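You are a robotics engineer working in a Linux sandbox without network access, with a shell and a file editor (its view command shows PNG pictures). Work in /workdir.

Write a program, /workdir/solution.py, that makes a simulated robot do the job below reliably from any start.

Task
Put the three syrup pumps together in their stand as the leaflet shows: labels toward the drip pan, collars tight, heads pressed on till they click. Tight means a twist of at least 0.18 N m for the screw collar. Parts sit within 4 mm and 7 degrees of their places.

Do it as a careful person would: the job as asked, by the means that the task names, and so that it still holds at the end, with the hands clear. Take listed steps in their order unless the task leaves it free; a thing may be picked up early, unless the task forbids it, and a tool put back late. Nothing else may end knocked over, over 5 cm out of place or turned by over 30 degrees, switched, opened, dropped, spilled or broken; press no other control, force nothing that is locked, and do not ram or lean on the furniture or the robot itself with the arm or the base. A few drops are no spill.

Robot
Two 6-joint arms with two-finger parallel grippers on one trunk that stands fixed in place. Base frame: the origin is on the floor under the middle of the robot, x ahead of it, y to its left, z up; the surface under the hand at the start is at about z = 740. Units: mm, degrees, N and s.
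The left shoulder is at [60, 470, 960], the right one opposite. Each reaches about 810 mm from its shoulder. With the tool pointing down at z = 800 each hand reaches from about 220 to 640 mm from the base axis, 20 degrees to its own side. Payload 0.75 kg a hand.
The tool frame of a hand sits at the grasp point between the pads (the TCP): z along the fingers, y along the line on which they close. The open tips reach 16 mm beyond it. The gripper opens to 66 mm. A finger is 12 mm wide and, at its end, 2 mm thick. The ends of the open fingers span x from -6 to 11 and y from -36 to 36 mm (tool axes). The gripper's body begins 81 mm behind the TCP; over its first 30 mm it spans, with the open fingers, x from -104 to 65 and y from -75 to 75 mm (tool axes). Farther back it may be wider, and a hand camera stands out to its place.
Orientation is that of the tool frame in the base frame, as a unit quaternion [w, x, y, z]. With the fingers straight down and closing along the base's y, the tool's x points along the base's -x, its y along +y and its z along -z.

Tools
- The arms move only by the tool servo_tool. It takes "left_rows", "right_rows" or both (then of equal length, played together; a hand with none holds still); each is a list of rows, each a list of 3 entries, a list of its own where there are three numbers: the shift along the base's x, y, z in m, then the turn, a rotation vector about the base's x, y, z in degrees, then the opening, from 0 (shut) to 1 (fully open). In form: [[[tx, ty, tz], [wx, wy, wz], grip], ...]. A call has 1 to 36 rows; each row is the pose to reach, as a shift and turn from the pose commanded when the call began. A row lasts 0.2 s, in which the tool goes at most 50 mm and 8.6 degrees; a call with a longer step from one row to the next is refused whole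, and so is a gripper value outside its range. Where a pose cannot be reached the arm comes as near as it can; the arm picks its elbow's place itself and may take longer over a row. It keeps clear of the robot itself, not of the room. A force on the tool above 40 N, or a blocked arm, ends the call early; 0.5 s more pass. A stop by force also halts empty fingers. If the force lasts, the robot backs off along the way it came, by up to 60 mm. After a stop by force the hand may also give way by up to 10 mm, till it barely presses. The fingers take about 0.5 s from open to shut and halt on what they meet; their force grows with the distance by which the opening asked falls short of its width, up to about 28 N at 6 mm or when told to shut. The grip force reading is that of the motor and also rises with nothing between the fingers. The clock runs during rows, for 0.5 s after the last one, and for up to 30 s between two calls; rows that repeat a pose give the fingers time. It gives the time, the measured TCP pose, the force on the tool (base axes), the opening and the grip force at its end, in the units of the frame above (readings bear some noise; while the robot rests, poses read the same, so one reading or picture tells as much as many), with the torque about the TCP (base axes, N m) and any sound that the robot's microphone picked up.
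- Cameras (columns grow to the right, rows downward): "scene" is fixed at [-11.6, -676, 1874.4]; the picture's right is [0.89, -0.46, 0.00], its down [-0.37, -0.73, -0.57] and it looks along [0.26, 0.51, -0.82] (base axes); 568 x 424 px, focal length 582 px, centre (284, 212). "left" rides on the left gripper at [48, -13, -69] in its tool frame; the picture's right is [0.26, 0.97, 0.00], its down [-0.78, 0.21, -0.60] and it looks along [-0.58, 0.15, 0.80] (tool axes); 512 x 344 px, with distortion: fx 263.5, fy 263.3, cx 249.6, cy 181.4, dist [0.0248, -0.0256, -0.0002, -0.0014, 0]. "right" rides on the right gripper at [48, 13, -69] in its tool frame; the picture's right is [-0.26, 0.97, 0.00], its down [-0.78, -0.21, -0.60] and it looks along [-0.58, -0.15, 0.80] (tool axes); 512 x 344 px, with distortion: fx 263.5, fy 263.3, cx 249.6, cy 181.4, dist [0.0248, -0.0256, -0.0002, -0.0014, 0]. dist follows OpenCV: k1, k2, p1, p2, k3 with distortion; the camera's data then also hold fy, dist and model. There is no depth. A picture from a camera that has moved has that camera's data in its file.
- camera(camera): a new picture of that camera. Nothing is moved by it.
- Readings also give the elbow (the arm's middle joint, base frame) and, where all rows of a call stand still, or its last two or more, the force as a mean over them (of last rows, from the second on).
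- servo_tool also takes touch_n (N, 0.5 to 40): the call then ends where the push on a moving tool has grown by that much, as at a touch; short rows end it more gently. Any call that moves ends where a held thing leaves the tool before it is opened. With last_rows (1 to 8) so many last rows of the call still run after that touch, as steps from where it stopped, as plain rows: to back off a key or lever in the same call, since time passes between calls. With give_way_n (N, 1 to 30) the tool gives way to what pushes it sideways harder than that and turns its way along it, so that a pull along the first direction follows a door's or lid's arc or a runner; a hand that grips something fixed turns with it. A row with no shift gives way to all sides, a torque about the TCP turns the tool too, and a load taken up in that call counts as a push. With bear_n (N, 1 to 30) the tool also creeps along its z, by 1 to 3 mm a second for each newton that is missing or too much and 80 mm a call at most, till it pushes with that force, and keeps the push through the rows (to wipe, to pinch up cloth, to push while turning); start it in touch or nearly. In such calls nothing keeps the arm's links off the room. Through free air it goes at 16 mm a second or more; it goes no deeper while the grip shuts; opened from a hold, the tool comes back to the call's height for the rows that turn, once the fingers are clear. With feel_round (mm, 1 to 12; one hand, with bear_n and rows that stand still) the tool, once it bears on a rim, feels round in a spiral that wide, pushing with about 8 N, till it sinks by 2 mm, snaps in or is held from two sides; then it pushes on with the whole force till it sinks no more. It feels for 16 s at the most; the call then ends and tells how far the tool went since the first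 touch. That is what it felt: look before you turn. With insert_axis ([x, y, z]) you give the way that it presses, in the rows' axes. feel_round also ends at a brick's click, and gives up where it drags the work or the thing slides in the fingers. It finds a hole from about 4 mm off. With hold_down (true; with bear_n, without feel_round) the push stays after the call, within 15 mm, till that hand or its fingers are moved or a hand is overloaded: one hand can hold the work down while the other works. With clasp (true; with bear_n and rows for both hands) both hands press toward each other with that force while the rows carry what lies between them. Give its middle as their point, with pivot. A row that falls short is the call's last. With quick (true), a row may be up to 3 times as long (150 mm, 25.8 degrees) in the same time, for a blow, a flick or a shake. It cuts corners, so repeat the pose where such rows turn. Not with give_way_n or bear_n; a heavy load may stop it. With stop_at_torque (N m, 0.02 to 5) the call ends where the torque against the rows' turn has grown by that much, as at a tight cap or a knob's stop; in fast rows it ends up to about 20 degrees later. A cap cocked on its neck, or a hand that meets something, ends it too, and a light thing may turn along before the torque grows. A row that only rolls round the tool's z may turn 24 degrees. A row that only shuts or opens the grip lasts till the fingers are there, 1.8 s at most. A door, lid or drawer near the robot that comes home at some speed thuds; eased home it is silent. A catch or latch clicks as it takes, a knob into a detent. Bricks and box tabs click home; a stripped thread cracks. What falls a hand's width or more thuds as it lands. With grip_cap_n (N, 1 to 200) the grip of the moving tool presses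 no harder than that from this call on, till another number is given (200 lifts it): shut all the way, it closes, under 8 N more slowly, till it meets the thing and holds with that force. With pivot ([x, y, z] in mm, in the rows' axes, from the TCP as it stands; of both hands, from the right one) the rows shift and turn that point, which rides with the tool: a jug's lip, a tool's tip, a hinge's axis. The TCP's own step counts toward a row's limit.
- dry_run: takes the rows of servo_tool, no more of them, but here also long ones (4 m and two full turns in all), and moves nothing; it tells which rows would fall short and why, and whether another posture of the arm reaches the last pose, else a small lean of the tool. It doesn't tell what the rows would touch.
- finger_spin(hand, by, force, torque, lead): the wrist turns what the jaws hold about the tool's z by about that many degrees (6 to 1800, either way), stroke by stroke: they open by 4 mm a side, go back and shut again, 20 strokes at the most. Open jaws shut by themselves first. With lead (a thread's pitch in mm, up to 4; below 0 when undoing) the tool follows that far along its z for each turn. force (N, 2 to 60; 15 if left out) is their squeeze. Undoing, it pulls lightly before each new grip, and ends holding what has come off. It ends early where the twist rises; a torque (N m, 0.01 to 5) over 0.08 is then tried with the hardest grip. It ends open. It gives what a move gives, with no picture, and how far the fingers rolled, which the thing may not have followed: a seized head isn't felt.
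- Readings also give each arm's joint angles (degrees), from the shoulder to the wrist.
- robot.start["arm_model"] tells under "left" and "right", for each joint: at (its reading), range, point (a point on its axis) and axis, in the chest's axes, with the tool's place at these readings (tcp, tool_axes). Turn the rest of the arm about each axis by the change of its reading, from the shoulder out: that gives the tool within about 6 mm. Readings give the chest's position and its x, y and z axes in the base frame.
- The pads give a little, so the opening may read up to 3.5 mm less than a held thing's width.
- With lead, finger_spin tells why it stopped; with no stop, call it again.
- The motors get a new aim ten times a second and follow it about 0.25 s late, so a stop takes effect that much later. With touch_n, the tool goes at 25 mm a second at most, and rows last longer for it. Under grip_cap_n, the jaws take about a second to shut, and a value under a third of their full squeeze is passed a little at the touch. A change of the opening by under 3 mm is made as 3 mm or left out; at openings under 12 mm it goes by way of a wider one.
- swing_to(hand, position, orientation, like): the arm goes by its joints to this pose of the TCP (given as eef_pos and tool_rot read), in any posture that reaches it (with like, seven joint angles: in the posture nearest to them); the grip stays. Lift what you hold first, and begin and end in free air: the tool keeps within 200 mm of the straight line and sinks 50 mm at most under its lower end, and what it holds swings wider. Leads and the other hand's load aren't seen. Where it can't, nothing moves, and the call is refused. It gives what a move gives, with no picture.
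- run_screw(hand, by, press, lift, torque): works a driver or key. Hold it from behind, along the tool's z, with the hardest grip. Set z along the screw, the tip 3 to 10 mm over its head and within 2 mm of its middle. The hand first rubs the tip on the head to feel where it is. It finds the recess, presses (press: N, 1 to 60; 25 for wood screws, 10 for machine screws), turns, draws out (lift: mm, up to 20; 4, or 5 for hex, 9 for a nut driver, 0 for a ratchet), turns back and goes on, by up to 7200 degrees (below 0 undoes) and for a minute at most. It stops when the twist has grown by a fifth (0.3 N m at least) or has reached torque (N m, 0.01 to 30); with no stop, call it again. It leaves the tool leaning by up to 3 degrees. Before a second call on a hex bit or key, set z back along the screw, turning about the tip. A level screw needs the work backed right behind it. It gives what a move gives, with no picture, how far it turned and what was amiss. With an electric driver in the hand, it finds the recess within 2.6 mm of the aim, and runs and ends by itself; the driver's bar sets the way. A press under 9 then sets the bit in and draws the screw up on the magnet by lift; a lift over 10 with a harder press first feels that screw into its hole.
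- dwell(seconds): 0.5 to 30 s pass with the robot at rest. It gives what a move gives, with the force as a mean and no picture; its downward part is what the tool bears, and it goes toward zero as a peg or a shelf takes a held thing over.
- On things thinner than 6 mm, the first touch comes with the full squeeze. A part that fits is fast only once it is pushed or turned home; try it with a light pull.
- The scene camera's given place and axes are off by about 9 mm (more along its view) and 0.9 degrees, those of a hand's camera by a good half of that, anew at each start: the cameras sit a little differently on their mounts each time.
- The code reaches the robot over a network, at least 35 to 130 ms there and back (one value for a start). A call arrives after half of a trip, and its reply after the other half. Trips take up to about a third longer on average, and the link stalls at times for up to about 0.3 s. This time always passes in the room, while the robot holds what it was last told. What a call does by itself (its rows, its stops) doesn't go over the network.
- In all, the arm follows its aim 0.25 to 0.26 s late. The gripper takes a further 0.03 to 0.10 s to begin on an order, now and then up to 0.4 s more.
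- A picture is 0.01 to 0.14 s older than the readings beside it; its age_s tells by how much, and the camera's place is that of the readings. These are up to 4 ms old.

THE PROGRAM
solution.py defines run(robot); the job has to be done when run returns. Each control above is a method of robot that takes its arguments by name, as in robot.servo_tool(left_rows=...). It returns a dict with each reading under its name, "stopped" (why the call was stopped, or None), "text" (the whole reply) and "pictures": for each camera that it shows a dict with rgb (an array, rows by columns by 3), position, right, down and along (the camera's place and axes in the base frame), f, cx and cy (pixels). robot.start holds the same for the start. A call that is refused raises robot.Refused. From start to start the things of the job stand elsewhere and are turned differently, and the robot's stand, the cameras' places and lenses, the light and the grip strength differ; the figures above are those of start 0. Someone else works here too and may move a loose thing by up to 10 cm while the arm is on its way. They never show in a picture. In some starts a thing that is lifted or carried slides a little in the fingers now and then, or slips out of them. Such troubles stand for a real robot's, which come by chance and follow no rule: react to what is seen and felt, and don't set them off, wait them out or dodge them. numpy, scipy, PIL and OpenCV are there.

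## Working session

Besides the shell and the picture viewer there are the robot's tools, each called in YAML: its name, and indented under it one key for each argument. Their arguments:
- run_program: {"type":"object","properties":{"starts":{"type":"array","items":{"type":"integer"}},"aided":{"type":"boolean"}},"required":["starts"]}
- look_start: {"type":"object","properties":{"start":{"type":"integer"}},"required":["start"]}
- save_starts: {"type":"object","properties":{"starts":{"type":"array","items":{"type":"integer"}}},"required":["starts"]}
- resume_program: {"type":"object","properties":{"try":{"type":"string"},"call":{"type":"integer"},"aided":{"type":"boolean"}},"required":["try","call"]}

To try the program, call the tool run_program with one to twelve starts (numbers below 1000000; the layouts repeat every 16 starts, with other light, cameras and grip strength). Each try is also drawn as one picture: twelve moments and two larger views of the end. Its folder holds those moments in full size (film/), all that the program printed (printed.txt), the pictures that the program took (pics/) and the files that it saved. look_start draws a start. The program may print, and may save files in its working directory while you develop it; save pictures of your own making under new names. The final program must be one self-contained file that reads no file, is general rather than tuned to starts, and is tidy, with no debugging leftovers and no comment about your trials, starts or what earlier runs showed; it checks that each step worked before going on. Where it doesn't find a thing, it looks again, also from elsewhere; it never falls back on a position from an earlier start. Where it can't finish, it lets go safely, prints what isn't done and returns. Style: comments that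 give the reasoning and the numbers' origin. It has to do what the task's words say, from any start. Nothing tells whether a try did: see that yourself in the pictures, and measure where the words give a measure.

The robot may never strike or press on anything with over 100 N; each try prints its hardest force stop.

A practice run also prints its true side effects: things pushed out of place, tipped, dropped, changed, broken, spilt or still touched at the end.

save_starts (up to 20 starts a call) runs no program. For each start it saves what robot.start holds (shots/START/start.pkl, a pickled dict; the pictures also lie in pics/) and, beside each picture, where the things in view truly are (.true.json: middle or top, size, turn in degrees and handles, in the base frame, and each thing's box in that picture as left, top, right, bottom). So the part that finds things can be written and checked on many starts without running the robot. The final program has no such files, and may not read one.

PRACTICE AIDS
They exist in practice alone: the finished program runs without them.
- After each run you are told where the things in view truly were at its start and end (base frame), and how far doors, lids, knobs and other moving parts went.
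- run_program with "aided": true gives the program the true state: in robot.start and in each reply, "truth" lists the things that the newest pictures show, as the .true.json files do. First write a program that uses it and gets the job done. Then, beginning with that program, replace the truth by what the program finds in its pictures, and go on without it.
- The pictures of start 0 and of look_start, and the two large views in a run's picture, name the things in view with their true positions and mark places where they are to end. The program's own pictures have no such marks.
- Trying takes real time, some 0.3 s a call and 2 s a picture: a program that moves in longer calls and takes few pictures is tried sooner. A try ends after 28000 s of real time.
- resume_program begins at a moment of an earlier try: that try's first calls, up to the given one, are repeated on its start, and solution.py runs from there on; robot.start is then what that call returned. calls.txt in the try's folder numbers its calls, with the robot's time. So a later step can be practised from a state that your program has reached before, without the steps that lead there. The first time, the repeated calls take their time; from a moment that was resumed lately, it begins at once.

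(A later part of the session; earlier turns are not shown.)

```bash
cd /workdir/dev/src; cat 30_view.py 40_world.py
```

```text
# --------------------------------------------------------------------------------------
# Fitting a shape to one picture
# --------------------------------------------------------------------------------------
FAINT = .03     # a step of 3 % in brightness per pixel counts as half an edge; grain stays below


def edge_field(logged, faint=FAINT):
    """Edge strength (0 to 1) times cosine and sine of twice the edge's angle, for each pixel."""
    gx, gy = (cv2.Sobel(logged, cv2.CV_32F, *order, scale=1 / 8) for order in ((1, 0), (0, 1)))
    ones = np.ones((1, 3), np.float32)
    xx, yy, xy = (cv2.transform(product, ones) for product in (gx * gx, gy * gy, gx * gy))
    total = xx + yy + faint ** 2
    return cv2.merge([(xx - yy) / total, 2 * xy / total])


def doubled(normal):
    return np.c_[normal[:, 0] ** 2 - normal[:, 1] ** 2, 2 * normal[:, 0] * normal[:, 1]].astype(np.float32)


def pick(image, x, y):
    return cv2.remap(image, x.astype(np.float32), y.astype(np.float32), cv2.INTER_LINEAR,
                     borderMode=cv2.BORDER_REPLICATE)


def camera_pose(picture):
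    axes = np.array([picture['right'], picture['down'], picture['along']]).T
    return frame(picture['position'], Rotation.from_matrix(axes).as_matrix())


class View:
    """One picture from a hand, with the joint angles and the opening at which it was taken."""

    def __init__(self, picture, side, q, width):
        self.side, self.q, self.width = side, q, width
        self.K = np.array([[picture['f'], 0, picture['cx']], [0, picture.get('fy', picture['f']), picture['cy']],
                           [0, 0, 1]])
        self.rgb = cv2.undistort(picture['rgb'], self.K, np.array(picture.get('dist', np.zeros(5)), float))
        # In logarithms an edge counts by its contrast, whatever the light; 40 keeps dark grain small.
        self.logged = np.log(cv2.GaussianBlur(self.rgb.astype(np.float32), (0, 0), .6) + 40)
        self.field = None
        self.mask()

    def mask(self, mount=None):
        """Leave out the picture's border and, given the camera's pose on the hand, the fingers."""
        self.free = np.zeros(self.rgb.shape[:2], np.uint8)
        self.free[5:-5, 5:-5] = 1
        for finger in [] if mount is None else finger_sections(self.width):
            for pair in zip(finger, finger[1:]):
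                hull = cv2.convexHull(np.round(self.project(mount, np.vstack(pair))).astype(np.int32))
                cv2.fillConvexPoly(self.free, hull, 0)
                cv2.polylines(self.free, [hull], True, 0, 8)

    def project(self, camera, points):
        p = (points - camera[:3, 3]) @ camera[:3, :3]
        return p[:, :2] / np.maximum(p[:, 2:], 5) * np.diag(self.K)[:2] + self.K[:2, 2]

    def shows(self, camera, points):
        u, v = np.clip(np.round(self.project(camera, points)), 0, np.array(self.free.shape[::-1]) - 1).astype(int).T
        return (self.free[v, u] > 0) & ((points - camera[:3, 3]) @ camera[:3, 2] > 20)

    def unhidden(self, camera, points, others):
        seen = self.shows(camera, points)
        for shape, pose in others:
            back = inv(pose)
            if seen.any():
                seen[seen] = ~shape.hides(app(back, camera[:3, 3]), app(back, points[seen]), grown=.7)
        return seen

    def colours(self, camera, points):
        u = self.project(camera, points)
        return pick(self.rgb, u[:, :1], u[:, 1:])[:, 0].astype(float)

    def steps(self, u, normal, span):
        """Offset along the normal, and strength, of the likeliest edge near each point."""
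        reach = int(2 * span + 2)
        k = np.arange(-reach - 1, reach + 1.1, .5)
        lines = u[:, None] + normal[:, None] * k[:, None]
        aside = (normal[:, ::-1] * [1.5, -1.5])[:, None]
        profile = sum(pick(self.logged, *np.moveaxis(lines + g * aside, -1, 0)) for g in (-1, 0, 1)) / 3
        slope = norm(profile[:, 3:] - profile[:, :-3]) / 1.5
        before, at, after = slope[:, :-2], slope[:, 1:-1], slope[:, 2:]
        offset = k[2:-3] + .25 + .25 * np.clip((after - before) / np.maximum(2 * at - after - before, 1e-6), -1, 1)
        strength = ((at >= before) & (at > after)) * at ** 2 / (at ** 2 + FAINT ** 2)
        best = np.arange(len(u)), (strength / (1 + (offset / span) ** 2)).argmax(1)
        return offset[best], strength[best]


class Fit:
    """Where a shape lies in a view, given a guess of its pose and that guess's covariance.

    `move` nudges the guess onto the picture; `weight` and `pull` are the picture's own part
    of the normal equations; `share` of the `count` visible edge points lie on an edge; `seen`
    is 1 where all of the shape, or plenty of a large one, is in sight.
    """

    def __init__(self, view, camera, shape, pose, cover, others=()):
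        self.view, self.camera, self.shape, self.pose, self.others = view, camera, shape, pose, others
        self.cover, self.move, self.share, self.count, self.seen, self.doubt = cover, np.zeros(6), 0., 0, 0., 0.
        if not self.choose():
            return
        self.doubt = doubt = self.pixels(cover)
        if doubt > 2.5:
            self.move = search([self], cover)
        stiff = np.linalg.inv(cover)
        for span, anew in ((3., doubt > 2.5), (2., False), (1.4, doubt > 1), (1., False), (.8, False)):
            if anew and not self.choose():
                return
            self.align(stiff, span)

    @property
    def grade(self):
        """About 1 where the thing is, about a half where it is not."""
        return self.share / self.shape.crisp

    @property
    def good(self):
        """The wider the search was, the more edges match by chance."""
        return self.grade > .66 + .2 * np.clip((self.doubt - 3) / 12, 0, 1)

    def choose(self):
        """Take up to 300 of the edge points that can be seen at the present pose."""
        pose = nudge(self.pose, self.move)
        points, along, group = self.shape.outline(app(inv(pose), self.camera[:3, 3]))
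        seen = np.flatnonzero(self.view.unhidden(self.camera, app(pose, points), self.others))
        self.seen = min(len(seen) / np.clip(len(points), 1, 350), 1)
        seen = seen[::len(seen) // 300 + 1]
        self.points, self.along, self.group, self.count = points[seen], along[seen], group[seen], len(seen)
        if self.count < 15:
            self.count = 0
            return False
        self.place()
        return True

    def place(self):
        """Where the points fall in the picture, and how they move there with the pose."""
        pose = nudge(self.pose, self.move)
        world = app(pose, self.points)
        self.u = self.view.project(self.camera, world)
        tangent = unit(self.view.project(self.camera, app(pose, self.points + .2 * self.along)) - self.u)
        self.normal = tangent[:, ::-1] * [1, -1]
        R = self.camera[:3, :3]
        p = (world - self.camera[:3, 3]) @ R
        self.scale = self.view.K[0, 0] / p[:, 2]
        slide = (R.T[:2] - (p[:, :2] / p[:, 2:])[..., None] * R[:, 2]) * self.scale[:, None, None]
        swing = np.radians(np.cross((world - pose[:3, 3])[:, None], slide))
        swing -= self.shape.round * (swing @ pose[:3, 2:3]) * pose[:3, 2]       # a round thing's spin does not show
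        self.motion = np.concatenate([slide, swing], axis=2)

    def pixels(self, cover):
        """How far the points may be off in the picture, for this covariance of the pose."""
        return np.sqrt(np.einsum('nai,ij,naj->', self.motion, cover, self.motion) / self.count)

    def scores(self, moves, blur):
        """For each move, how well the points would lie on a blurred edge picture."""
        view, few = self.view, slice(None, None, self.count // 120 + 1)
        if view.field is None:
            view.field = edge_field(view.logged) * view.free[..., None]
        u = self.u[few] + ((moves - self.move) @ self.motion[few].reshape(-1, 6).T).reshape(len(moves), -1, 2)
        found = pick(cv2.GaussianBlur(view.field, (0, 0), blur), u[..., 0], u[..., 1])
        return (found * doubled(self.normal[few])).sum(2).mean(1)

    def align(self, stiff, span):
        offset, strength = self.view.steps(self.u, self.normal, span)
        J = np.einsum('na,nai->ni', self.normal, self.motion)
        offset = offset + J @ self.move
        for _ in range(3):
            miss = offset - J @ self.move
            trust = strength / (1 + (miss / (.7 * span)) ** 2)
            # All points of one edge share its errors: 0.3 px in the picture, 0.12 mm in the model.
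            company = np.bincount(self.group, trust)[self.group]
            w = trust / (.5 ** 2 + company * (.3 ** 2 + (.12 * self.scale) ** 2))
            self.weight, self.pull = J.T @ (J * w[:, None]), J.T @ (w * offset)
            self.move = np.linalg.solve(self.weight + stiff, self.pull)
        self.hit = strength * (np.abs(offset - J @ self.move) < .8 + .25 * self.scale)
        self.share = self.hit.mean()
        self.place()


def search(fits, cover):
    """The move that suits some fits of one thing best: many are tried, then ever more finely round the best."""
    rng, root = np.random.default_rng(0), np.linalg.cholesky(cover).T
    doubts, shares = np.array([(fit.pixels(cover), fit.seen) for fit in fits]).T
    best, spread = np.zeros((1, 6)), 1.3
    while True:
        count = 3000 if doubts.max() * spread > 8 or len(fits) > 1 else 600
        tries = np.vstack([best, best[rng.integers(len(best), size=count)] + spread * rng.standard_normal((count, 6))])
        scores = [fit.scores(tries @ root, np.clip(doubt * spread / 7, 1., 4.)) for fit, doubt in zip(fits, doubts)]
        best = tries[np.argsort(.002 * (tries ** 2).sum(1) - shares @ scores / shares.sum())[:12 * len(fits)]]
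        if doubts.max() * spread < 3 / len(fits):
            return best[0] @ root
        spread /= 2.5 ** (1 / len(fits))


def joint_grade(fits):
    """A little of nothing is counted in, so that a glimpse alone never convinces."""
    return sum(fit.grade * fit.seen for fit in fits) / (sum(fit.seen for fit in fits) + .1)


# --------------------------------------------------------------------------------------
# What the program believes: the arms' reading errors and the pose of each thing
# --------------------------------------------------------------------------------------
SYRUPS = ('honey', 'mustard', 'molasses')       # the leaflet's order, from the pan's side left to right
PLAY = np.array([.5, .5, .3, .2, .2, .7])       # how closely a part lies where its base holds it, in mm and degrees
LOST = [30, 30, 15, 10, 10, 20]                 # so much doubt that the pictures alone decide


class Thing:
    def __init__(self, name, slot):
        self.name, self.kind = name, 'bottle' if name in SYRUPS else name
        self.shape, self.slot = SHAPES[self.kind], slot
        self.lost = True            # its place is not known
        self.misses = 0             # pictures in a row that should have shown it and did not
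        self.faces = np.zeros(4)    # of a bottle: the evidence for the label on each face
        self.pose = np.eye(4)       # in the base frame, or in the tool frame while it is held
        self.holder = None          # the side of the hand that holds it
        self.base = None            # the thing that it sits in or on
        self.firm = False           # known to stand level, or to be seated on its base
        self.fast = False           # screwed tight or clicked on, and never to be lifted again

    @property
    def middle(self):
        return app(self.pose, self.shape.middle)

    @property
    def squared(self):
        """The pose to grip it by: a pan that leans a little is taken as if level, and the pads right it."""
        if self.kind == 'pan' and tilt_of(self.pose) < 12:
            return upright(*self.pose[:3, 3], yaw_of(self.pose))
        return self.pose

    @property
    def leeway(self):
        """How it may have moved unnoticed; between the pads it can only slide along them and swing."""
        if self.holder:
            return np.array([2.5, .3, 3, 2, 9, 5])
        turn = min(np.degrees(4 / self.shape.reach), 6)
        if self.firm:
            return 2 * PLAY if self.base else np.array([4, 4, .4, .2, .2, turn])
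        return np.array([3, 3, 3, 4, 4, turn])


class Body:
    """One arm's geometry with the errors of its readings.

    The errors are an offset for each joint, a shift of the whole arm, the camera's shift and
    turn on its mount, and a small part of the joint offsets that wanders with the posture.
    """
    OFFSETS, SHIFT, MOUNT, WANDER = slice(0, 6), slice(6, 9), slice(9, 15), slice(15, 21)
    # The hand lies "mostly 2 to 6 degrees" off, most of it at the wrist; the camera is
    # off by some mm, more along its view, and by half a degree.
    DOUBT = np.array([1, 1.2, 1.5, 2.5, 2.5, 2.5, 5, 5, 6, 3.5, 3.5, 9, .5, .5, .5] + [.06] * 6)

    def __init__(self, start, side, slot):
        self.side, self.slot = side, slot
        self.links = Linkage(start, side)
        self.errors = np.zeros(21)
        self.q = self.seen_at = self.links.read(start, side)
        self.nominal = inv(self.links.forward(self.q)[0]) @ camera_pose(start['pictures'][side])

    @property
    def offsets(self):
        return self.errors[self.OFFSETS] + self.errors[self.WANDER]

    @property
    def mount(self):
        d = self.errors[self.MOUNT]
        return self.nominal @ frame(d[:3], rot(d[3:]))

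    def tool(self, q=None):
        """Where the tool truly is at these readings."""
        return shifted(self.links.forward((self.q if q is None else q) + self.offsets)[0], self.errors[self.SHIFT])

    def solve(self, T):
        """The readings at which the tool truly has this pose."""
        return self.links.inverse(shifted(T, -self.errors[self.SHIFT])) - self.offsets


class World:
    """A Kalman filter over both arms' errors and all things' poses, fed by the edges in pictures."""

    def __init__(self, start):
        self.bodies = {side: Body(start, side, slice(21 * i, 21 * i + 21)) for i, side in enumerate(('left', 'right'))}
        names = ('stand', 'board', 'rack', 'pan', 'grate') + SYRUPS + ('pump', 'collar', 'head') * 3
        self.things = [Thing(name, slice(42 + 6 * i, 48 + 6 * i)) for i, name in enumerate(names)]
        self.P = np.diag(np.r_[Body.DOUBT, Body.DOUBT, LOST * len(names)] ** 2)
        self.wood = {}      # the board's colour in each camera
        for pump, x in zip(self.all('pump'), (-50, 0, 50)):
            self.put(pump, frame((x, 0, 8)), [1, 1, .5, .5, .5, .01], base=self.all('rack')[0])
            pump.lost = pump.firm = True

    def put(self, thing, pose, doubt, holder=None, base=None, hand=None):
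        """Start a thing afresh at a pose, to within these standard deviations from the hand or else its base."""
        thing.pose, thing.holder, thing.base = pose, holder, base
        thing.lost, thing.firm, thing.misses = False, False, 0
        G = np.eye(len(self.P))
        G[thing.slot] = self.hand_motion(hand, hand.q, pose[:3, 3]) if hand else 0
        if base and not hand:
            G[thing.slot, base.slot] = carry(pose[:3, 3] - base.pose[:3, 3])
        self.P = G @ self.P @ G.T
        self.P[thing.slot, thing.slot] += np.diag(np.square(doubt))

    def move(self, thing, pose):
        """The thing has turned up at another pose, and what sits on it has gone along."""
        change = pose @ inv(thing.pose)
        for other in self.load_of(thing):
            other.pose, other.lost, other.misses = change @ other.pose, False, 0

    def lose(self, thing):
        thing.pose, thing.holder, thing.base, thing.firm = self.where(thing), None, None, False
        thing.faces[:] = 0
        self.loosen(thing, LOST)
        for other in self.load_of(thing):
            other.lost = True

    def all(self, kind):
        return [thing for thing in self.things if kind in (thing.kind, thing.name)]

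    def known(self):
        return [thing for thing in self.things if not thing.lost]

    def in_place(self):
        return [thing for thing in self.known() if not thing.holder]

    def where(self, thing):
        return self.bodies[thing.holder].tool() @ thing.pose if thing.holder else thing.pose

    def load_of(self, thing):
        """The thing and all that sits on it."""
        return [thing] + [t for other in self.things if other.base is thing for t in self.load_of(other)]

    def loosen(self, thing, doubt):
        """The thing may have moved by so much, and what sits on it along with it."""
        G, pivot = np.zeros((len(self.P), 6)), PAD if thing.holder else thing.pose[:3, 3]
        for other in self.load_of(thing):
            G[other.slot] = carry(other.pose[:3, 3] - pivot) * doubt
        self.P += G @ G.T

    def hand_motion(self, body, q, at):
        """How the errors shift and turn the hand at a point."""
        H = np.zeros((6, len(self.P)))
        own = H[:, body.slot]
        own[:, body.OFFSETS] = own[:, body.WANDER] = body.links.jacobian(q + body.offsets, at - body.errors[body.SHIFT])
        own[:3, body.SHIFT] = np.eye(3)
        return H

    def mount_motion(self, body, camera, at):
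        H = np.zeros((6, len(self.P)))
        H[:, body.slot][:, body.MOUNT] = carry(at - camera[:3, 3]) @ np.kron(np.eye(2), camera[:3, :3])
        return H

    def camera(self, view):
        body = self.bodies[view.side]
        return body.tool(view.q) @ body.mount

    def fit(self, view, shape, pose, doubt=np.zeros(6), thing=None, believed=True, screens=()):
        """Fit a shape at a pose with some doubt; if the pose is `believed`, with the filter's doubt on top."""
        body, camera, at = self.bodies[view.side], self.camera(view), pose[:3, 3]
        H = -self.hand_motion(body, view.q, at) - self.mount_motion(body, camera, at)
        if thing and thing.holder:
            holder = self.bodies[thing.holder]
            H += self.hand_motion(holder, holder.q, at)
            H[:, thing.slot] = np.kron(np.eye(2), holder.tool()[:3, :3])
        elif thing:
            H[:, thing.slot] = np.eye(6)
        cover = believed * H @ self.P @ H.T + np.diag(np.square(doubt) + 1e-4)
        fit = Fit(view, camera, shape, pose, cover, self.in_front(camera, shape, pose, thing) + list(screens))
        fit.H = H
        return fit

    def in_front(self, camera, shape, pose, but=None):
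        """The things that may hide some of a shape from a camera."""
        def cone(shape, pose):
            sight = app(pose, shape.middle) - camera[:3, 3]
            return unit(sight), np.arcsin(min(shape.reach / norm(sight), 1))
        axis, half = cone(shape, pose)
        others = [(t.shape, self.where(t)) for t in self.known() if t is not but]
        return [other for other, (a, h) in zip(others, (cone(*o) for o in others))
                if np.arccos(np.clip(a @ axis, -1, 1)) < half + h]

    def update(self, H, weight, pull):
        PH = self.P @ H.T
        gain = PH @ np.linalg.inv(np.eye(len(H)) + weight @ H @ PH)
        change = gain @ pull
        self.P -= gain @ weight @ PH.T
        self.P = (self.P + self.P.T) / 2
        for body in self.bodies.values():
            body.errors += change[body.slot]
        for thing in self.things:
            thing.pose = nudge(thing.pose, change[thing.slot])

    def pin(self, thing, pose, doubt):
        """Take it as known that the thing has this pose, on its base if any, to within these standard deviations."""
        H, thing.firm = np.eye(len(self.P))[thing.slot], True
        if thing.base:
            H[:, thing.base.slot] = -carry(thing.pose[:3, 3] - thing.base.pose[:3, 3])
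        weight = np.diag(1 / np.square(doubt))
        self.update(H, weight, weight @ gap(pose, thing.pose))

    def ground(self, point):
        """The height of the board or the table under a point, and how far away the board's edge is."""
        beyond = (np.abs(app(inv(self.things[1].pose), point)) - SHAPES['board'].high)[:2].max()
        return BOARD if beyond < 4 else TABLE, abs(beyond)

    def level(self, thing):
        """What stands about upright on the ground is exactly level and at the ground's height."""
        foot, reach = thing.pose[:3, 3], thing.shape.reach
        height, margin = self.ground(foot)
        # Astride the board's edge a thing leans by at least twice this limit.
        limit = 8 if margin > (10 if height == BOARD else reach) else min(8, 200 / reach)
        propped = any(other.shape.distance(app(inv(other.pose), foot)) < 6 for other in self.in_place()
                      if other.kind != 'board' and other not in self.load_of(thing))
        if thing.base or propped or tilt_of(thing.pose) > limit or abs(foot[2] - height) > 14:
            return
        if abs(foot[2] - height) > 3.5 + 2.5 * np.sqrt(self.P[thing.slot, thing.slot][2, 2]):
            self.loosen(thing, [4, 4, 8, 4, 4, 1])      # too far off to be blamed on the arm
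        self.pin(thing, upright(*foot[:2], height, yaw_of(thing.pose)), [1e3, 1e3, .2, .1, .1, 1e3])

    def adopt(self, thing, fits):
        """Take in several fits of a thing at once."""
        fits = [fit for fit in fits if fit.good]
        if fits:
            self.update(np.vstack([fit.H for fit in fits]), block_diag(*[fit.weight for fit in fits]),
                        np.concatenate([fit.pull for fit in fits]))
        self.level(thing)
        for fit in fits * (thing.kind == 'bottle'):
            self.see_label(fit.view, thing)

    def measure(self, thing, views):
        """Whether one pose of a thing suits several views; in a single one, any parallel edge may pass for its own."""
        tries = []
        for widths in ((1, .3, 0), (2.5, 1, .3, 0)):
            pose = thing.pose
            for width in widths:
                fits = [self.fit(view, thing.shape, pose, .7 * PLAY, thing, believed=False) for view in views]
                fits = [fit for fit in fits if fit.count]
                if width and fits:
                    pose = nudge(pose, search(fits, np.diag((width * thing.leeway) ** 2)))
            tries.append((joint_grade(fits) * (len(fits) > 1) - .04 * len(tries), pose, fits))
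            if tries[0][0] > .95:
                break
        grade, pose, fits = max(tries, key=lambda found: found[0])
        if grade < .74:
            return False
        self.move(thing, pose)
        self.loosen(thing, thing.leeway)
        self.adopt(thing, fits)
        return True

    def see_fingers(self, view):
        """The fingers' outline tells how the camera sits on the hand."""
        body = self.bodies[view.side]
        view.mask()
        H = -self.mount_motion(body, body.mount, np.zeros(3))
        fit = Fit(view, body.mount, finger_edges(view.width), np.eye(4), H @ self.P @ H.T + 1e-4 * np.eye(6))
        view.field = None
        if fit.share > .7:
            self.update(H, fit.weight, fit.pull)

    def see(self, view, things=None):
        """Correct everything by one picture; gives the fit of each thing that it should show."""
        body = self.bodies[view.side]
        # The wandering part is forgotten over some 25 degrees of travel, and a little at each picture.
        keep = min(.97, np.exp(-norm(view.q - body.seen_at) / 25))
        body.seen_at = view.q
        wander = np.arange(len(self.P))[body.slot][body.WANDER]
        body.errors[body.WANDER] *= keep
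        self.P[wander] *= keep
        self.P[:, wander] *= keep
        self.P[wander, wander] += (1 - keep ** 2) * body.DOUBT[body.WANDER] ** 2
        view.mask(body.mount)
        fits = {}
        # Large things first: they steady the camera's pose for the small ones.
        for thing in sorted(self.known() if things is None else things, key=lambda t: (t.kind == 'board', -t.shape.reach)):
            fit = self.fit(view, thing.shape, self.where(thing), thing=thing)
            if not fit.count:
                continue
            clear = (fit.seen > .5 or thing.holder) and fit.scale.mean() > .7
            if clear and fit.grade < .92 and thing.kind != 'board':
                before = self.P.copy()
                self.loosen(thing, thing.leeway)
                wider = self.fit(view, thing.shape, self.where(thing), thing=thing)
                better = wider.grade > max(fit.grade + .1, .85 if thing.holder else .9)
                fit, self.P = (wider, self.P) if better else (fit, before)
            fits[thing] = fit
            if fit.good and (fit.grade > .8 or not thing.holder):
                self.update(fit.H, fit.weight, fit.pull)
                thing.misses = 0
                if thing.kind == 'bottle':
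                    self.see_label(view, thing)
            elif clear:
                thing.misses += 1
        return fits

    def see_label(self, view, bottle):
        """No syrup has any blue in it, so the white label stands out from the face below it in blue."""
        camera, pose = self.camera(view), self.where(bottle)
        others = self.in_front(camera, bottle.shape, pose, bottle)
        for face in range(4):
            T = pose @ spin(2, 90 * face)
            points = app(T, lattice([-25], [29, 33, 41, 44, 53, 56], np.linspace(-16, 16, 6))[:, [2, 0, 1]])
            sight = camera[:3, 3] - points.mean(0)
            facing = -unit(sight) @ T[:3, 1]
            shown = view.unhidden(camera, points, others)
            if facing > .25 and norm(sight) < 420 and shown[:12].mean() > .45 and shown[12:].mean() > .45:
                blue = view.colours(camera, points)[:, 2] / self.wood[view.side][2]
                step = np.median(blue[12:][shown[12:]]) - np.median(blue[:12][shown[:12]])
                # A label makes 0.4 to 1 of the board's blue, a bare face about none.
                bottle.faces[face] += np.clip((step - .28) * 9, -2.5, 4) * min(2 * facing, 1) * shown.mean()
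```

```bash
cd /workdir/dev/src; cat 45_find.py 50_arm.py
```

```text
# --------------------------------------------------------------------------------------
# Finding things whose place is not known
# --------------------------------------------------------------------------------------
def resting(kind, *turns):
    """The pose of a thing that lies on the plane z = 0 after turns about x, y and z."""
    T = np.eye(4)
    for axis, degrees in turns:
        T = T @ spin(axis, degrees)
    return raised(T, -app(T, SHAPES[kind].skin)[:, 2].min())


# Upright first. A pump lies on its flange and the end of its tube, a head on its side and its spout.
RESTS = {kind: [np.eye(4)] for kind in SHAPES}
RESTS['bottle'] += [resting('bottle', (0, 90))]
RESTS['pump'] = [resting('pump', (0, 83))]
RESTS['collar'] += [resting('collar', (0, 90)), resting('collar', (0, 180))]
RESTS['head'] += [resting('head', (1, 90), (2, 11)), resting('head', (1, -90), (2, -11)), resting('head', (1, 180))]
PERIODS = {'stand': 360, 'head': 360, 'pump': 360}      # the others look the same after half a turn

# Colours against the board's, as logarithms: brightness, green over red, blue over red.
DARK, PALE = (-1.15, .05, .28), (.05, .09, .37)
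COLOURS = {'head': DARK, 'grate': DARK, 'collar': PALE, 'pan': PALE, 'pump': PALE, 'rack': PALE,
           'stand': (-1., .19, .6), 'honey': (-.7, -.44, -1.3), 'mustard': (-.36, -.04, -1.), 'molasses': (-1.4, -.26, -.38)}
COLOUR_SPREAD = (.6, .2, .35)


class Search:
    """Looks for things in some views of a patch of the table.

    Each view is laid flat on planes at many heights. On the plane at an edge's true height
    all views agree on it, and there a thing's level edges can be matched at every place and turn.
    """
    CELL, STEP = 2., 4.

    def __init__(self, world, views, low, high):
        self.world, self.views = world, [(view, world.camera(view)) for view in views]
        self.low, self.size = np.array(low), tuple(int(n) for n in np.subtract(high, low) / self.CELL)
        self.layers = {}

    def layer(self, level):
        if level not in self.layers:
            plane = np.c_[self.CELL * np.eye(4, 2), np.r_[self.low, TABLE + level * self.STEP, 1]]
            total, count = np.zeros(self.size[::-1] + (2,), np.float32), .7
            for view, camera in self.views:
                M = view.K @ inv(camera)[:3] @ plane
                flat, free = (cv2.warpPerspective(image, M, self.size, flags=cv2.WARP_INVERSE_MAP | cv2.INTER_LINEAR)
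                              for image in (view.logged, view.free))
                depth = M[2, 0] * np.arange(self.size[0]) + M[2, 1] * np.arange(self.size[1])[:, None] + M[2, 2]
                # Beyond half a metre a pixel is larger than a cell.
                weight = (free * (depth > 0) * np.clip((520 - depth) / 200, 0, 1)).astype(np.float32)
                total += edge_field(flat, .04) * weight[..., None]
                count = count + weight
            self.layers[level] = total / np.atleast_3d(count)
        return self.layers[level]

    def match(self, points, along):
        """How well edge points with these directions fit, for each place in the patch."""
        (w, h), score = self.size, np.zeros(self.size[::-1], np.float32)
        cells = np.round((points - TABLE * UP) / [self.CELL, self.CELL, self.STEP]).astype(int)
        for (i, j, level), way in zip(cells, -doubled(along) / len(points)):
            if abs(i) < w and abs(j) < h:
                part = self.layer(level)[max(j, 0):h + min(j, 0), max(i, 0):w + min(i, 0)]
                score[max(-j, 0):h - max(j, 0), max(-i, 0):w - max(i, 0)] += cv2.transform(part, way[None])
        return score

    def guesses(self, kind, rest, heights):
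        """The poses, resting so on one of these heights, at which the most edges show; best first."""
        shape, found = SHAPES[kind], []
        points, along, _ = shape.outline(app(inv(rest), app(rest, shape.middle) + 600 * UP))
        along = along @ rest[:3, :3].T
        level = np.flatnonzero(np.abs(along[:, 2]) < .5)
        level = level[np.linspace(0, len(level) - 1, min(len(level), 70)).astype(int)]
        # From one turn to the next the thing's ends move by two cells.
        turns = np.arange(0, PERIODS.get(kind, 180), np.degrees(2 * self.CELL / shape.reach))
        for height in heights:
            best, which = np.full(self.size[::-1], -1, np.float32), np.zeros(self.size[::-1])
            for turn in turns:
                T = upright(0, 0, height, turn)
                score = self.match(app(T @ rest, points[level]), unit(along[level, :2]) @ T[:2, :2].T)
                which[score > best] = turn
                best = np.maximum(best, score)
            for j, i in np.argwhere((best == cv2.dilate(best, np.ones((7, 7)))) & (best > .35 * best.max())):
                found.append((best[j, i], upright(*self.low + self.CELL * np.array([i, j]), height, which[j, i]) @ rest))
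        return [pose for _, pose in sorted(found, key=lambda guess: -guess[0])[:300]]

    def nearest(self, shape, pose):
        """Up to six views that show the thing, nearest first."""
        points = app(pose, shape.skin)
        distances = [norm(camera[:3, 3] - points.mean(0)) for _, camera in self.views]
        return [self.views[i] for i in np.argsort(distances) if distances[i] < 400 + shape.reach
                and self.views[i][0].shows(self.views[i][1], points).mean() > min(.3, 30 / shape.reach)][:6]

    def possible(self, thing, pose):
        """Whether a thing at this pose would rest on something, cut into nothing and have its colour."""
        name, shape = thing.name, thing.shape
        if name not in COLOURS:
            return True
        points = app(pose, shape.skin)
        column, gaps = np.vstack([points + UP * h for h in (0, 4, 8, 12)]), [np.inf]
        for other in self.world.in_place():
            if other.kind == thing.kind and norm(other.middle - app(pose, shape.middle)) < 24:
                return False    # that is the other one once more
            if other.kind != 'board' and norm(other.middle - points.mean(0)) < other.shape.reach + shape.reach + 5:
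                gaps += [other.shape.distance(app(inv(other.pose), column)).min(),
                         shape.distance(app(inv(pose) @ other.pose, other.shape.skin)).min()]
        foot = points[:, 2].min()
        if min(gaps) < -3 or foot < TABLE - 12 or (foot > BOARD + 9 and min(gaps) > 6):
            return False
        if name == 'stand' and len(self.world.load_of(thing)) > 1:
            return True
        inside, misfits = .3 * points.mean(0) + .7 * points, []
        for view, camera in self.nearest(shape, pose):
            shown = view.shows(camera, inside)
            if shown.any():
                red, green, blue = np.median(view.colours(camera, inside[shown]), 0) / self.world.wood[view.side] + .01
                tone = np.log([(red + green + blue) / 3, green / red, blue / red])
                misfits.append(norm((tone - COLOURS[name]) / COLOUR_SPREAD))
        # In some of the views another thing may stand in front.
        return len(misfits) > 0 and np.percentile(misfits, 30) < 1.2

    def fits(self, thing, pose, doubt, **options):
        """Fits to the nearest views, with what sits on the thing taken along."""
        load = [(other.shape, pose @ inv(thing.pose) @ other.pose) for other in self.world.load_of(thing)[1:]]
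        fits = [self.world.fit(view, thing.shape, pose, doubt, screens=load, **options)
                for view, _ in self.nearest(thing.shape, pose)]
        return [fit for fit in fits if fit.count]

    def confirm(self, thing, pose):
        """Fit a guess to the nearest views together; gives its grade and the pose."""
        world, shape = self.world, thing.shape
        doubt = np.repeat([3., min(np.degrees(6 / shape.reach), 10)], 3)
        for narrowing in (1, 1, .4, .1):
            fits = self.fits(thing, pose, doubt * narrowing)
            weight, pull = np.diag(doubt ** -2), np.zeros(6)
            for fit in fits:
                trust = np.linalg.inv(np.eye(6) + fit.weight @ fit.H @ world.P @ fit.H.T) * fit.share ** 2
                weight, pull = weight + trust @ fit.weight, pull + trust @ fit.pull
            pose = nudge(pose, np.linalg.solve(weight, pull))
        # A pose that hovers or is sunk in has probably taken one parallel edge for another.
        return joint_grade(fits) - .01 * np.clip(abs(self.hover(thing, pose)) - 6, 0, 10), pose

    def hover(self, thing, pose):
        """How high above the ground a thing at this pose would be; at the board's edge there is no telling."""
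        height, margin = self.world.ground(app(pose, thing.shape.middle))
        return (app(pose, thing.shape.skin)[:, 2].min() - height) * (margin > 12)

    def find(self, thing, heights):
        """The likeliest poses of a thing, each with its grade, best first."""
        found = []
        for rest in RESTS[thing.kind]:
            guesses = (pose for pose in self.guesses(thing.kind, rest, heights)
                       if self.hover(thing, pose) > -5 and self.possible(thing, pose))
            found += [self.confirm(thing, pose) for pose in itertools.islice(guesses, 8)]
        return sorted(found, key=lambda match: -match[0])


# --------------------------------------------------------------------------------------
# Moving a soft arm to within a fraction of a millimetre
# --------------------------------------------------------------------------------------
OPEN = 66.


class Arm:
    """Aims each joint past its target by what sag and friction will take away again."""
    STIFFNESS = np.radians([200, 285, 227, 60, 60, 20])     # N m per degree

    def __init__(self, robot, body):
        self.robot, self.body, self.side, self.links = robot, body, body.side, body.links
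        self.aim = body.q.copy()            # the commanded pose, as joint angles
        self.bias = -self.sag(body.q)       # the part of the lag that no model explains
        self.way = np.zeros(6)              # how each joint last moved
        self.opening = OPEN
        self.held, self.grasp = None, 0.    # the thing in the fingers, and their opening as they took it
        self.parked = False
        self.take(robot.start)

    def take(self, reply):
        self.body.q = self.links.read(reply, self.side)
        self.width = reply[self.side + '_gripper_width']
        self.reply = reply

    @property
    def empty(self):
        """Whether the fingers have closed further than what they took would let them."""
        return self.width < self.grasp - min(4, .6 * self.grasp)

    def stretch(self, q):
        a, b = self.links.lengths[:2] * np.sin(np.radians([q[1] + self.links.crook, q[1] + q[2]]))
        return (a + b - 450) / 100

    def sag(self, q):
        return np.array([0, -.58, .1, 0, 0, 0]) * self.stretch(q)

    def friction(self, q):
        """Half of each joint's dead band, taken a little small so that a reversal never overshoots."""
        return .85 * np.array([.27, .77 + .16 * self.stretch(q), .3, .15, .08, .3])

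    def follow(self, path, force=0., **options):
        """Run through joint angles, one to a row, and end pushing down with a force."""
        aims, last = [self.aim], self.body.q
        for i, q in enumerate(path):
            moving = np.abs(q - last) > .06
            self.way, last = np.where(moving, np.sign(q - last), self.way), np.where(moving, q, last)
            push = np.degrees(self.links.jacobian(q)[2]) * -1e-3 * np.ravel(force)[min(i, np.size(force) - 1)]
            aim = q + self.bias + self.sag(q) + self.friction(q) * self.way + push / self.STIFFNESS
            aims += self.rows(aims[-1], aim)
        # The robot solves for its joints anew only when 0.4 degrees or 1 mm are missing;
        # a last row that rolls by more than that makes it take up the whole aim.
        aims.insert(-1, aims[-1] - [0, 0, 0, 0, 0, .85 * (self.way[5] or 1)])
        aims = np.array(aims)
        while len(aims) > 1:
            # A call has 36 rows at most, and its turns are told from where it began, so they stay well under 180.
            turns = [norm(self.step(aims[0], aim)[3:]) for aim in aims[1:37]]
            count = int(np.cumprod(np.less(turns, 120)).sum())
            self.send(aims[1:count + 1], **options)
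            aims = aims[count:]

    def step(self, a, b):
        return gap(self.links.forward(b)[0], self.links.forward(a)[0])

    def rows(self, a, b):
        """The way between two aims in steps within a row's limits of 50 mm and 8.6 degrees."""
        step = self.step(a, b)
        if norm(step[:3]) < 44 and norm(step[3:]) < 7 and norm(b - a) < 30:
            return [b]
        return self.rows(a, (a + b) / 2) + self.rows((a + b) / 2, b)

    def send(self, aims, **options):
        steps = [self.step(self.aim, aim) for aim in aims]
        rows = [[(d[:3] / 1000).tolist(), d[3:].tolist(), self.opening / OPEN] for d in steps]
        try:
            self.take(self.robot.servo_tool(**{self.side + '_rows': rows}, **options))
        except self.robot.Refused as refusal:
            raise Trouble(str(refusal))
        self.aim = aims[-1]
        stopped = self.reply['stopped']
        if stopped:
            self.resume('measured one' in stopped)
            raise Trouble(stopped)

    def resume(self, at_rest=False):
        """After a stop or one of the robot's own routines, the command is near where the arm is."""
        q = self.body.q
        self.aim, self.way = q + (0 if at_rest else self.bias + self.sag(q)), np.zeros(6)

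    def set_fingers(self, opening, **options):
        self.opening = min(opening, OPEN)
        self.send([self.aim], **options)

    def relax(self):
        """Aim at the middle of each joint's dead band: the hand then stays put and presses on nothing."""
        self.way = np.zeros(6)
        self.follow([self.body.q])

    def roll(self, by, step, **options):
        """Turn the last joint alone, so many degrees to a row."""
        start, rows = self.aim, int(np.ceil(abs(by) / step))
        try:
            for aims in np.array_split(np.linspace(start, start + [0, 0, 0, 0, 0, by], rows + 1)[1:],
                                       int(max(rows / 36.1, abs(by) / 160)) + 1):
                self.send(aims, **options)
        except Trouble:
            if 'torque grew' not in self.reply['stopped']:
                raise
            self.aim = np.r_[start[:5], self.body.q[5]]

    def twist(self):
        """The torque of the last joint in N m, as the mean of some readings."""
        moments = [self.reply[self.side + '_moment']]
        moments += [self.robot.dwell(seconds=.5)[self.side + '_moment'] for _ in range(2)]
        return -np.mean(moments, 0) @ self.pose()[:3, 2]

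    def pose(self):
        return self.body.tool()

    def glide(self, goal, pace=6., learn=True, **options):
        """A straight move at `pace` mm a row, slowing at the end so that the joints do not swing on."""
        start = self.pose()
        d = gap(goal, start)
        rows = int(max(norm(d[:3]) / pace, norm(d[3:]) / 3)) + 1
        shares = np.sin(np.linspace(0, np.pi / 2, rows + rows // 2 + 1)[1:])
        path = self.body.solve(np.array([nudge(start, d * share) for share in shares]))
        self.follow(path, **options)
        if learn:
            self.learn(path[-1])

    def learn(self, wanted):
        # Each move ends 0.1 to 0.2 degrees astray by chance, so a small miss is only half believed.
        miss = wanted - self.body.q
        self.bias += np.clip(miss, -2, 2) * np.where(np.abs(miss) > .35, .85, .5)

    def settle(self, goal, within=1., points=np.zeros((1, 3)), tries=6):
        """Come down to a pose until some points that ride with the hand are within so many mm sideways.

        Each joint takes a short run-up the way it will go on, so its friction has no slack left.
        """
        q = self.body.solve(goal)
        back = self.body.solve(raised(goal, 6)) - q
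        back = np.sign(back + 1e-3) * np.maximum(np.abs(back), .35)
        for _ in range(tries):
            self.follow([q + back * share for share in (1, 1, .5, .15, 0)])
            self.learn(q)
            miss = app(goal, points) - app(self.pose(), points)
            if norm(miss[:, :2]).max() < within and np.abs(miss[:, 2]).max() < 2 and norm(gap(goal, self.pose())[3:]) < 1:
                return True
        return False
```

```bash
cd /workdir/dev/src; cat 60_plan.py 70_move.py 72_look.py
```

```text
# --------------------------------------------------------------------------------------
# Planning: what the arms reach, what the hands would touch, where to grip
# --------------------------------------------------------------------------------------
HIGH = 940.     # with the tool this high, the fingers pass over a finished bottle (892) by 30 mm


def as_balls(points):
    return np.pad(points, ((0, 0), (0, 1)))


def hand_balls(width):
    """The hand as balls (x, y, z, radius) in the tool frame."""
    corners = finger_sections(width)
    fingers = [a + (b - a) * share for finger in corners for a, b in zip(finger, finger[1:]) for share in (0, .5)]
    fingers = np.vstack([np.vstack([c, (c[:2] + c[2:]) / 2]) for c in fingers])
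    rail = lattice([-12, 12], np.linspace(-63, 63, 8), [-94], [15])
    cameras = np.vstack([lattice([54], [-13, 13], [-78], [14]), lattice([-88, -66], [-9, 9], [-118], [20])])
    wrist = [[0, 0, -125, 38], [0, 0, -165, 42], [0, 0, -200, 45]]
    return np.vstack([as_balls(fingers), rail, cameras, wrist])


FOREARM = lattice([0], [0], [-40, -80, -120, -160], [30])       # balls back from the wrist


def room(poses, balls, obstacles, far=40., table=True):
    """For each pose of the balls, the least distance to the obstacles or the table, up to `far`."""
    points = np.einsum('nij,bj->nbi', poses[:, :3, :3], balls[:, :3]) + poses[:, None, :3, 3]
    radii = np.broadcast_to(balls[:, 3], points.shape[:2])
    least = np.minimum(points[..., 2] - radii - (TABLE if table else 0), far)
    for shape, pose in obstacles:
        local = (points - pose[:3, 3]) @ pose[:3, :3]
        near = np.maximum(shape.low - local, local - shape.high).max(-1) - radii < far
        if near.any():
            least[near] = np.minimum(least[near], shape.distance(local[near]) - radii[near])
    return least.min(1)


def strain(body, poses):
    """How awkward the arm is at each pose: about 0 at ease, infinite out of range.

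    A nearly straight elbow or wrist turns the joints' friction into large errors of the hand.
    """
    q = body.solve(poses)
    bend = np.minimum(q[..., 2], q[..., 2] + body.offsets[2]) - body.links.crook
    spare = np.minimum(q - body.links.range[:, 0], body.links.range[:, 1] - q).min(-1)
    inside = (spare > 2.5) & (bend > 17) & (q[..., 2] < 160) & (q[..., 4] > 15) & (np.abs(q[..., 3]) < 100)
    cost = (np.maximum(55 - bend, 0) / 25) ** 2 + (np.maximum(40 - q[..., 4], 0) / 20) ** 2 + (q[..., 3] / 70) ** 2
    return np.where(inside, cost + (q[..., 5] / 200) ** 2 + (np.maximum(9 - spare, 0) / 4) ** 2, np.inf)


def effort(body, poses):
    """The strain, and the lean of the tool: an upright hand sees and places best."""
    return strain(body, poses) + ((180 - tilt_of(poses)) / 35) ** 2


class Grips:
    """Ways to hold a thing: the tool's pose in its frame, the width gripped, the opening beforehand."""

    def __init__(self, spots, tilts):
        rows = [(frame((x, y, z)) @ spin(1, sum(roll)) @ spin(2, yaw) @ spin(1, 180 - tilt) @ frame(-PAD), width, cost)
                for x, y, z, yaws, width, cost, *roll in spots for yaw in yaws for tilt in tilts]
        self.holds, self.widths, self.costs = (np.array(column) for column in zip(*rows))
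        self.openings = np.minimum(self.widths + 16, OPEN)


FETCH = 5       # the cost of a grip that serves to fetch a part from afar, but not to fit it
AROUND = np.arange(0, 360, 15)
LEANS = (0, 10, 20, 28, 36, 44, -12)
ANY_LEAN = LEANS + (50, -28, -46, -54, -62, -76, -90, 62, 76, 90, 105, 120, 134, 180, -160, -136, -118)
GRIPS = {
    'stand': Grips([(x, 30, 25, (90, 270), 26, .3) for x in (-39, 39)] + [(0, 1.2, 25, (0, 180), 6, 0)] +
                   [(x, 1.2, 25, (0, 180), 6, 2) for x in (-78, 78)] + [(0, 58.8, 25, (0, 180), 6, 1.5)], LEANS),
    'rack': Grips([(x, 0, 82, (0, 180), 44, abs(x) / 60) for x in (-60, -25, 25, 60)], LEANS),
    # By the neck, or, to stand it up again, by the body near its centre of weight.
    'bottle': Grips([(0, 0, 81, AROUND, 26, 0), (0, 0, 50, AROUND[::6], 50, 2)], ANY_LEAN),
    # Round the whole pan the rear finger would meet the bottles, so it is pinched by a wall.
    'pan': Grips([(x, y, 14, (0, 180), 2, abs(x) / 40) for x in (-35, 0, 35) for y in (-23, 23)], LEANS),
    'grate': Grips([(0, 0, 22, (0, 180), 11, 0), (0, 0, 22, (90, 270), 28, .5)], LEANS),
    'pump': Grips([(0, 0, 89, AROUND, 13.4, 0)], ANY_LEAN),
    # The highest grips are for a part beside the board, whose edge would stop the fingertips.
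    'collar': Grips([(0, 0, 11, AROUND, 36, 0), (0, 0, 7.5, AROUND[::2], 36, 1), (0, 0, 18, AROUND[::2], 36, 3)], ANY_LEAN),
    # The fingers keep 55 degrees or more away from the spout, unless they come from its side.
    'head': Grips([(0, 0, 13, [a + b for a in (90, 270) for b in range(-36, 37, 12)], 24, 0),
                   (0, 0, 18.5, [a + b for a in (90, 270) for b in (-24, 0, 24)], 24, 3),
                   (0, 0, 8, (0, 180, 12, 168, 192, 348), 24, 2)] +
                  [(0, -35, 17, (90, 270), 5.4, FETCH, roll) for roll in range(-36, 37, 12)], ANY_LEAN),
}


# --------------------------------------------------------------------------------------
# Getting about
# --------------------------------------------------------------------------------------
class Mover:
    def __init__(self, robot):
        self.robot = robot
        self.world = World(robot.start)
        self.arms = [Arm(robot, body) for body in self.world.bodies.values()]
        self.stand, self.board = self.world.things[:2]

    def obstacles(self, but=()):
        easel = [] if self.board.lost else [(EASEL, self.board.pose @ EASEL_PLACE)]
        return [(thing.shape, thing.pose) for thing in self.world.in_place() if thing not in but] + easel

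    def balls(self, arm):
        """The hand and what it holds."""
        balls = hand_balls(max(arm.width, arm.opening))
        if arm.held:
            balls = np.vstack([balls, as_balls(app(arm.held.pose, arm.held.shape.skin))])
        return balls

    def lifted(self, arm, pose, by):
        """Joint angles for a pose raised by so much, drawn in toward the shoulder if that is too far."""
        pose = raised(pose, by)
        wrist = app(pose, -UP * arm.links.lengths[2]) - arm.links.shoulder
        level = np.sqrt(max(.98 * arm.links.lengths[:2].sum() ** 2 - wrist[2] ** 2, 1))
        return arm.body.solve(shifted(pose, np.r_[wrist[:2] * min(level / norm(wrist[:2]) - 1, 0), 0]))

    def travel(self, arm, goal, floor=0.):
        for other in self.arms:
            if other is not arm:
                self.park(other)
        arm.parked = False
        self.go(arm, goal, floor)

    def park(self, arm):
        """Out to its own side, high above everything."""
        if not arm.parked:
            self.go(arm, upright(330, arm.links.shoulder[1], 1030) @ spin(1, 180), HIGH)
            arm.parked = True

    def go(self, arm, goal, floor):
        """Up, across and down again, no higher than it takes to pass everything by 20 mm."""
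        start, balls, obstacles = arm.pose(), self.balls(arm), self.obstacles()
        heights = np.array([start[2, 3], goal[2, 3]])
        enough = 20
        if norm(gap(goal, start) / [40, 40, 100, 20, 20, 20]) < 1:
            enough = min(20, room(np.array([start, goal]), balls, obstacles).min() - 1)
        for level in np.arange(max(heights.min(), floor), 1200, 15):
            rises = np.maximum(level - heights, 0)
            across = np.linspace(self.lifted(arm, start, rises[0]), self.lifted(arm, goal, rises[1]), 25)
            if room(np.array([arm.body.tool(q) for q in across]), balls, obstacles).min() >= enough:
                break
        way = np.array([arm.body.q] + [self.lifted(arm, start, h) for h in np.linspace(0, rises[0], 6)[1:]] +
                       list(across) + [self.lifted(arm, goal, h) for h in np.linspace(rises[1], 0, 6)[1:]])
        poses = np.array([arm.links.forward(q)[0] for q in way])
        steps = np.array([gap(a, b) for a, b in zip(poses[1:], poses)])
        # On average 22 mm or 4.5 degrees to a row, starting and ending softly.
        clock = np.r_[0, np.cumsum(np.maximum(norm(steps[:, :3]) / 22, norm(steps[:, 3:]) / 4.5) + 1e-6)]
        ticks = clock[-1] * (1 - np.cos(np.linspace(0, np.pi, int(clock[-1]) + 4)[1:])) / 2
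        arm.follow(np.array([np.interp(ticks, clock, joint) for joint in way.T]).T)
        arm.learn(way[-1])


# --------------------------------------------------------------------------------------
# Looking
# --------------------------------------------------------------------------------------
FIELD = (200, -500), (740, 680)     # corners of the part of the table that the hands can reach


class Observer(Mover):
    def snap(self, arm):
        picture = self.robot.camera(camera=arm.side)['pictures'][arm.side]
        view = View(picture, arm.side, arm.links.inverse(camera_pose(picture) @ inv(arm.body.nominal)), arm.width)
        view.mask(arm.body.mount)
        return view

    def look(self, arm, thing):
        """Take a picture, correct everything by it, and tell whether it shows a thing where it should be."""
        fit = self.world.see(self.snap(arm)).get(thing)
        return fit is not None and fit.good

    def vantage(self, arm, points, distance, earlier=(), along=None, floor=0.):
        """A pose from which the camera sees some points clear of the fingers: its cost, it, the line of sight.

        The line of sight is to differ from the earlier ones, and to run along a given one if there is one.
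        """
        yaw, tilt, roll = lattice(AROUND, [-25, -12, 0, 15, 30, 42], [-15, 0, 15]).T
        poses = spin(2, yaw) @ spin(1, 180 - tilt) @ spin(0, roll)
        eyes = poses @ arm.body.mount
        sights = eyes[:, :3, :3] @ unit(np.array([0, -.22, 1]))     # 12 degrees off the middle, away from the fingers
        places = points.mean(0) - sights * distance
        poses[:, :3, 3] = places - eyes[:, :3, 3]
        cost = .5 * effort(arm.body, poses) + norm(arm.body.solve(poses) - arm.body.q) / 200
        cost += arm.parked + 5 * bool(arm.held)
        cost += sum(3 * np.exp(-(norm(sights - before) / .45) ** 2) for before in earlier)
        cost += 0 if along is None else 8 * norm(sights - along) ** 2
        cost[poses[:, 2, 3] < floor] = np.inf
        obstacles, best = self.obstacles(), (np.inf, None, None)
        screens = [(shape, pose) for shape, pose in obstacles if shape.distance(app(inv(pose), points)).max() > 3]
        for i in np.argsort(cost):
            if cost[i] >= best[0]:
                break
            if room(poses[i, None], self.balls(arm), obstacles)[0] > 22:
                hidden = np.any([shape.hides(app(inv(pose), places[i]), app(inv(pose), points))
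                                 for shape, pose in screens] + [np.zeros(len(points))], axis=0)
                best = min(best, (cost[i] + 6 * hidden.mean(), poses[i], sights[i]), key=lambda option: option[0])
        return best

    def face(self, points, distance, earlier, arms=None, **wishes):
        """Bring the handiest camera to a vantage; gives its arm, or None if there is no vantage."""
        options = [(*self.vantage(arm, points, distance, earlier[-3:], **wishes), arm) for arm in arms or self.arms]
        _, pose, sight, arm = min(options, key=lambda option: option[0])
        if pose is None:
            return None
        earlier.append(sight)
        self.travel(arm, pose, wishes.get('floor', 0))
        return arm

    def inspect(self, thing, distance=150):
        """Whether close pictures from different sides show a thing about where it should be."""
        points = app(thing.pose, thing.shape.skin[::len(thing.shape.skin) // 30 + 1])
        points, earlier, views = points[points[:, 2] >= np.median(points[:, 2]) - 1], [], []
        for _ in range(3):
            arm = (self.face(points, distance + thing.shape.reach / 2, earlier) or
                   self.face(points, distance + 100 + thing.shape.reach / 2, earlier))
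            if arm:
                views.append(self.snap(arm))
                self.world.see(views[-1], [other for other in self.world.known() if other not in self.world.load_of(thing)])
            if len(views) > 1 and self.world.measure(thing, views):
                return True
        return False

    def tour(self, targets, arms=None):
        """Pictures of these places from high above, where nothing unknown can be in the way."""
        views, earlier = [], []
        for x, y in targets:
            for inward in (0, .1, .2):
                target = np.array([[x + (300 - x) * inward, y * (1 - inward), BOARD + 20]])
                arm = self.face(target, 280, earlier, arms, floor=HIGH, along=-UP * .4)
                if arm:
                    views.append(self.snap(arm))
                    break
        return views

    def overview(self, shift):
        """Both arms go over their halves in two rows, and both look at the middle."""
        return [view for arm, ys in zip(self.arms, ((10, 70, 220, 370, 520), (90, 30, -110, -240, -370)))
                for view in self.tour([(x + shift[0], y + shift[1]) for i, y in enumerate(ys)
                                       for x in (360, 560)[::(-1) ** i]], [arm])]

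    def calibrate(self, views):
        """Find the stand in a single view; its many crisp edges then tell both arms' errors."""
        world, stand = self.world, self.stand
        for view in views[::3]:
            world.see_fingers(view)
        for view in views:
            view.mask(world.bodies[view.side].mount)
        for view in views:
            for pose in Search(world, [view], *FIELD).guesses('stand', np.eye(4), [BOARD])[:2]:
                fit = world.fit(view, stand.shape, pose, [5, 5, 0, 0, 0, 3])
                if fit.grade > .93 and fit.seen == 1:
                    world.put(stand, pose, [20, 20, .2, .05, .05, 8])
                    stand.firm = True
                    for other in sorted(views, key=lambda other: other is not view):
                        world.see(other)
                    return True
        return False

    def survey(self):
        """Find everything, the large things first, and go over the table again for what is missing."""
        world, board, views = self.world, self.board, []
        for shift in ((0, 0), (40, -60), (-40, 60)):
            views += self.overview(shift)
            if self.stand.lost and not self.calibrate(views):
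                continue
            if board.lost:
                pose = Search(world, views, *FIELD).guesses('board', np.eye(4), [BOARD])[0]
                world.put(board, upright(*pose[:2, 3], BOARD, wrap(yaw_of(pose), 180)), [4, 6, .2, .05, .05, 1])
                for view in views:
                    world.see(view, [board])
                points = app(board.pose, lattice(np.linspace(-130, 130, 8), np.linspace(-380, 380, 20), [0]))
                for side in world.bodies:
                    shots = [(view, world.camera(view)) for view in views if view.side == side]
                    world.wood[side] = np.median(np.vstack([view.colours(camera, points[view.shows(camera, points)])
                                                            for view, camera in shots
                                                            if view.shows(camera, points).any()]), 0)
            for kinds in (('rack', 'pan', 'grate', 'bottle'), ('collar', 'head')):
                self.discover([t for t in world.things if t.lost and t.kind in kinds], views, FIELD, (TABLE, BOARD))
            if not any(thing.lost for thing in world.things):
                break
        return not board.lost

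    def discover(self, things, views, patch, heights):
        """Search some views for lost things; what is not beyond doubt has to bear a close look."""
        world, search = self.world, Search(self.world, views, *patch)
        for thing in things:
            options = (match for match in search.find(thing, heights) if search.possible(thing, match[1]))
            for grade, pose in itertools.islice(options, 3):
                if grade < .66:
                    break
                world.move(thing, pose)
                if grade > .9:
                    world.adopt(thing, [world.fit(view, thing.shape, pose, [2, 2, 2, .5, .5, 1], thing, believed=False)
                                        for view, _ in search.nearest(thing.shape, pose)])
                    break
                if self.inspect(thing):
                    break
                world.lose(thing)

    def seek(self, thing):
        """Find a thing again: round where it last was, since it is moved by 10 cm at most, then everywhere."""
        self.world.lose(thing)
        centre, heights = thing.middle[:2], (TABLE, BOARD)
        for turn in (0, 30):
            around = centre + spin(2, np.arange(0, 360, 60) + turn)[:, :2, 0] * (70 + 2 * turn)
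            reach = 150 + thing.shape.reach + 2 * turn
            self.discover([thing], self.tour(np.clip(around, *FIELD)), (centre - reach, centre + reach), heights)
            heights = (TABLE, BOARD, BOARD + 10, BOARD + 23)    # it may have fallen on the stand or the grate
            if not thing.lost:
                return
        self.discover([thing], self.overview((0, 0)), FIELD, heights)

    def find_label(self, bottle):
        """Look at one face after another till the label's is clear, and make that the bottle's front."""
        tried, earlier = np.zeros(4), []
        for _ in range(5):
            if np.diff(np.sort(bottle.faces))[-1] > 3.2:
                break
            options = []
            for face in range(4):
                T = bottle.pose @ spin(2, 90 * face)
                points = app(T, lattice([-16, 0, 16], [-29], [31, 42, 55]))
                along = unit(T[:3, 1] - UP * .9)
                cost = min(self.vantage(arm, points, 190, along=along)[0] for arm in self.arms)
                options.append((cost + 6 * tried[face] - np.clip(bottle.faces[face], -6, 1) * 1.5, face, points, along))
            _, face, points, along = min(options, key=lambda option: option[0])
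            tried[face] += 1
            arm = self.face(points, 190, earlier, along=along)
            if arm:
                self.look(arm, bottle)
        front = bottle.faces.argmax()
        bottle.pose, bottle.faces = bottle.pose @ spin(2, 90 * front), np.roll(bottle.faces, -front)
```

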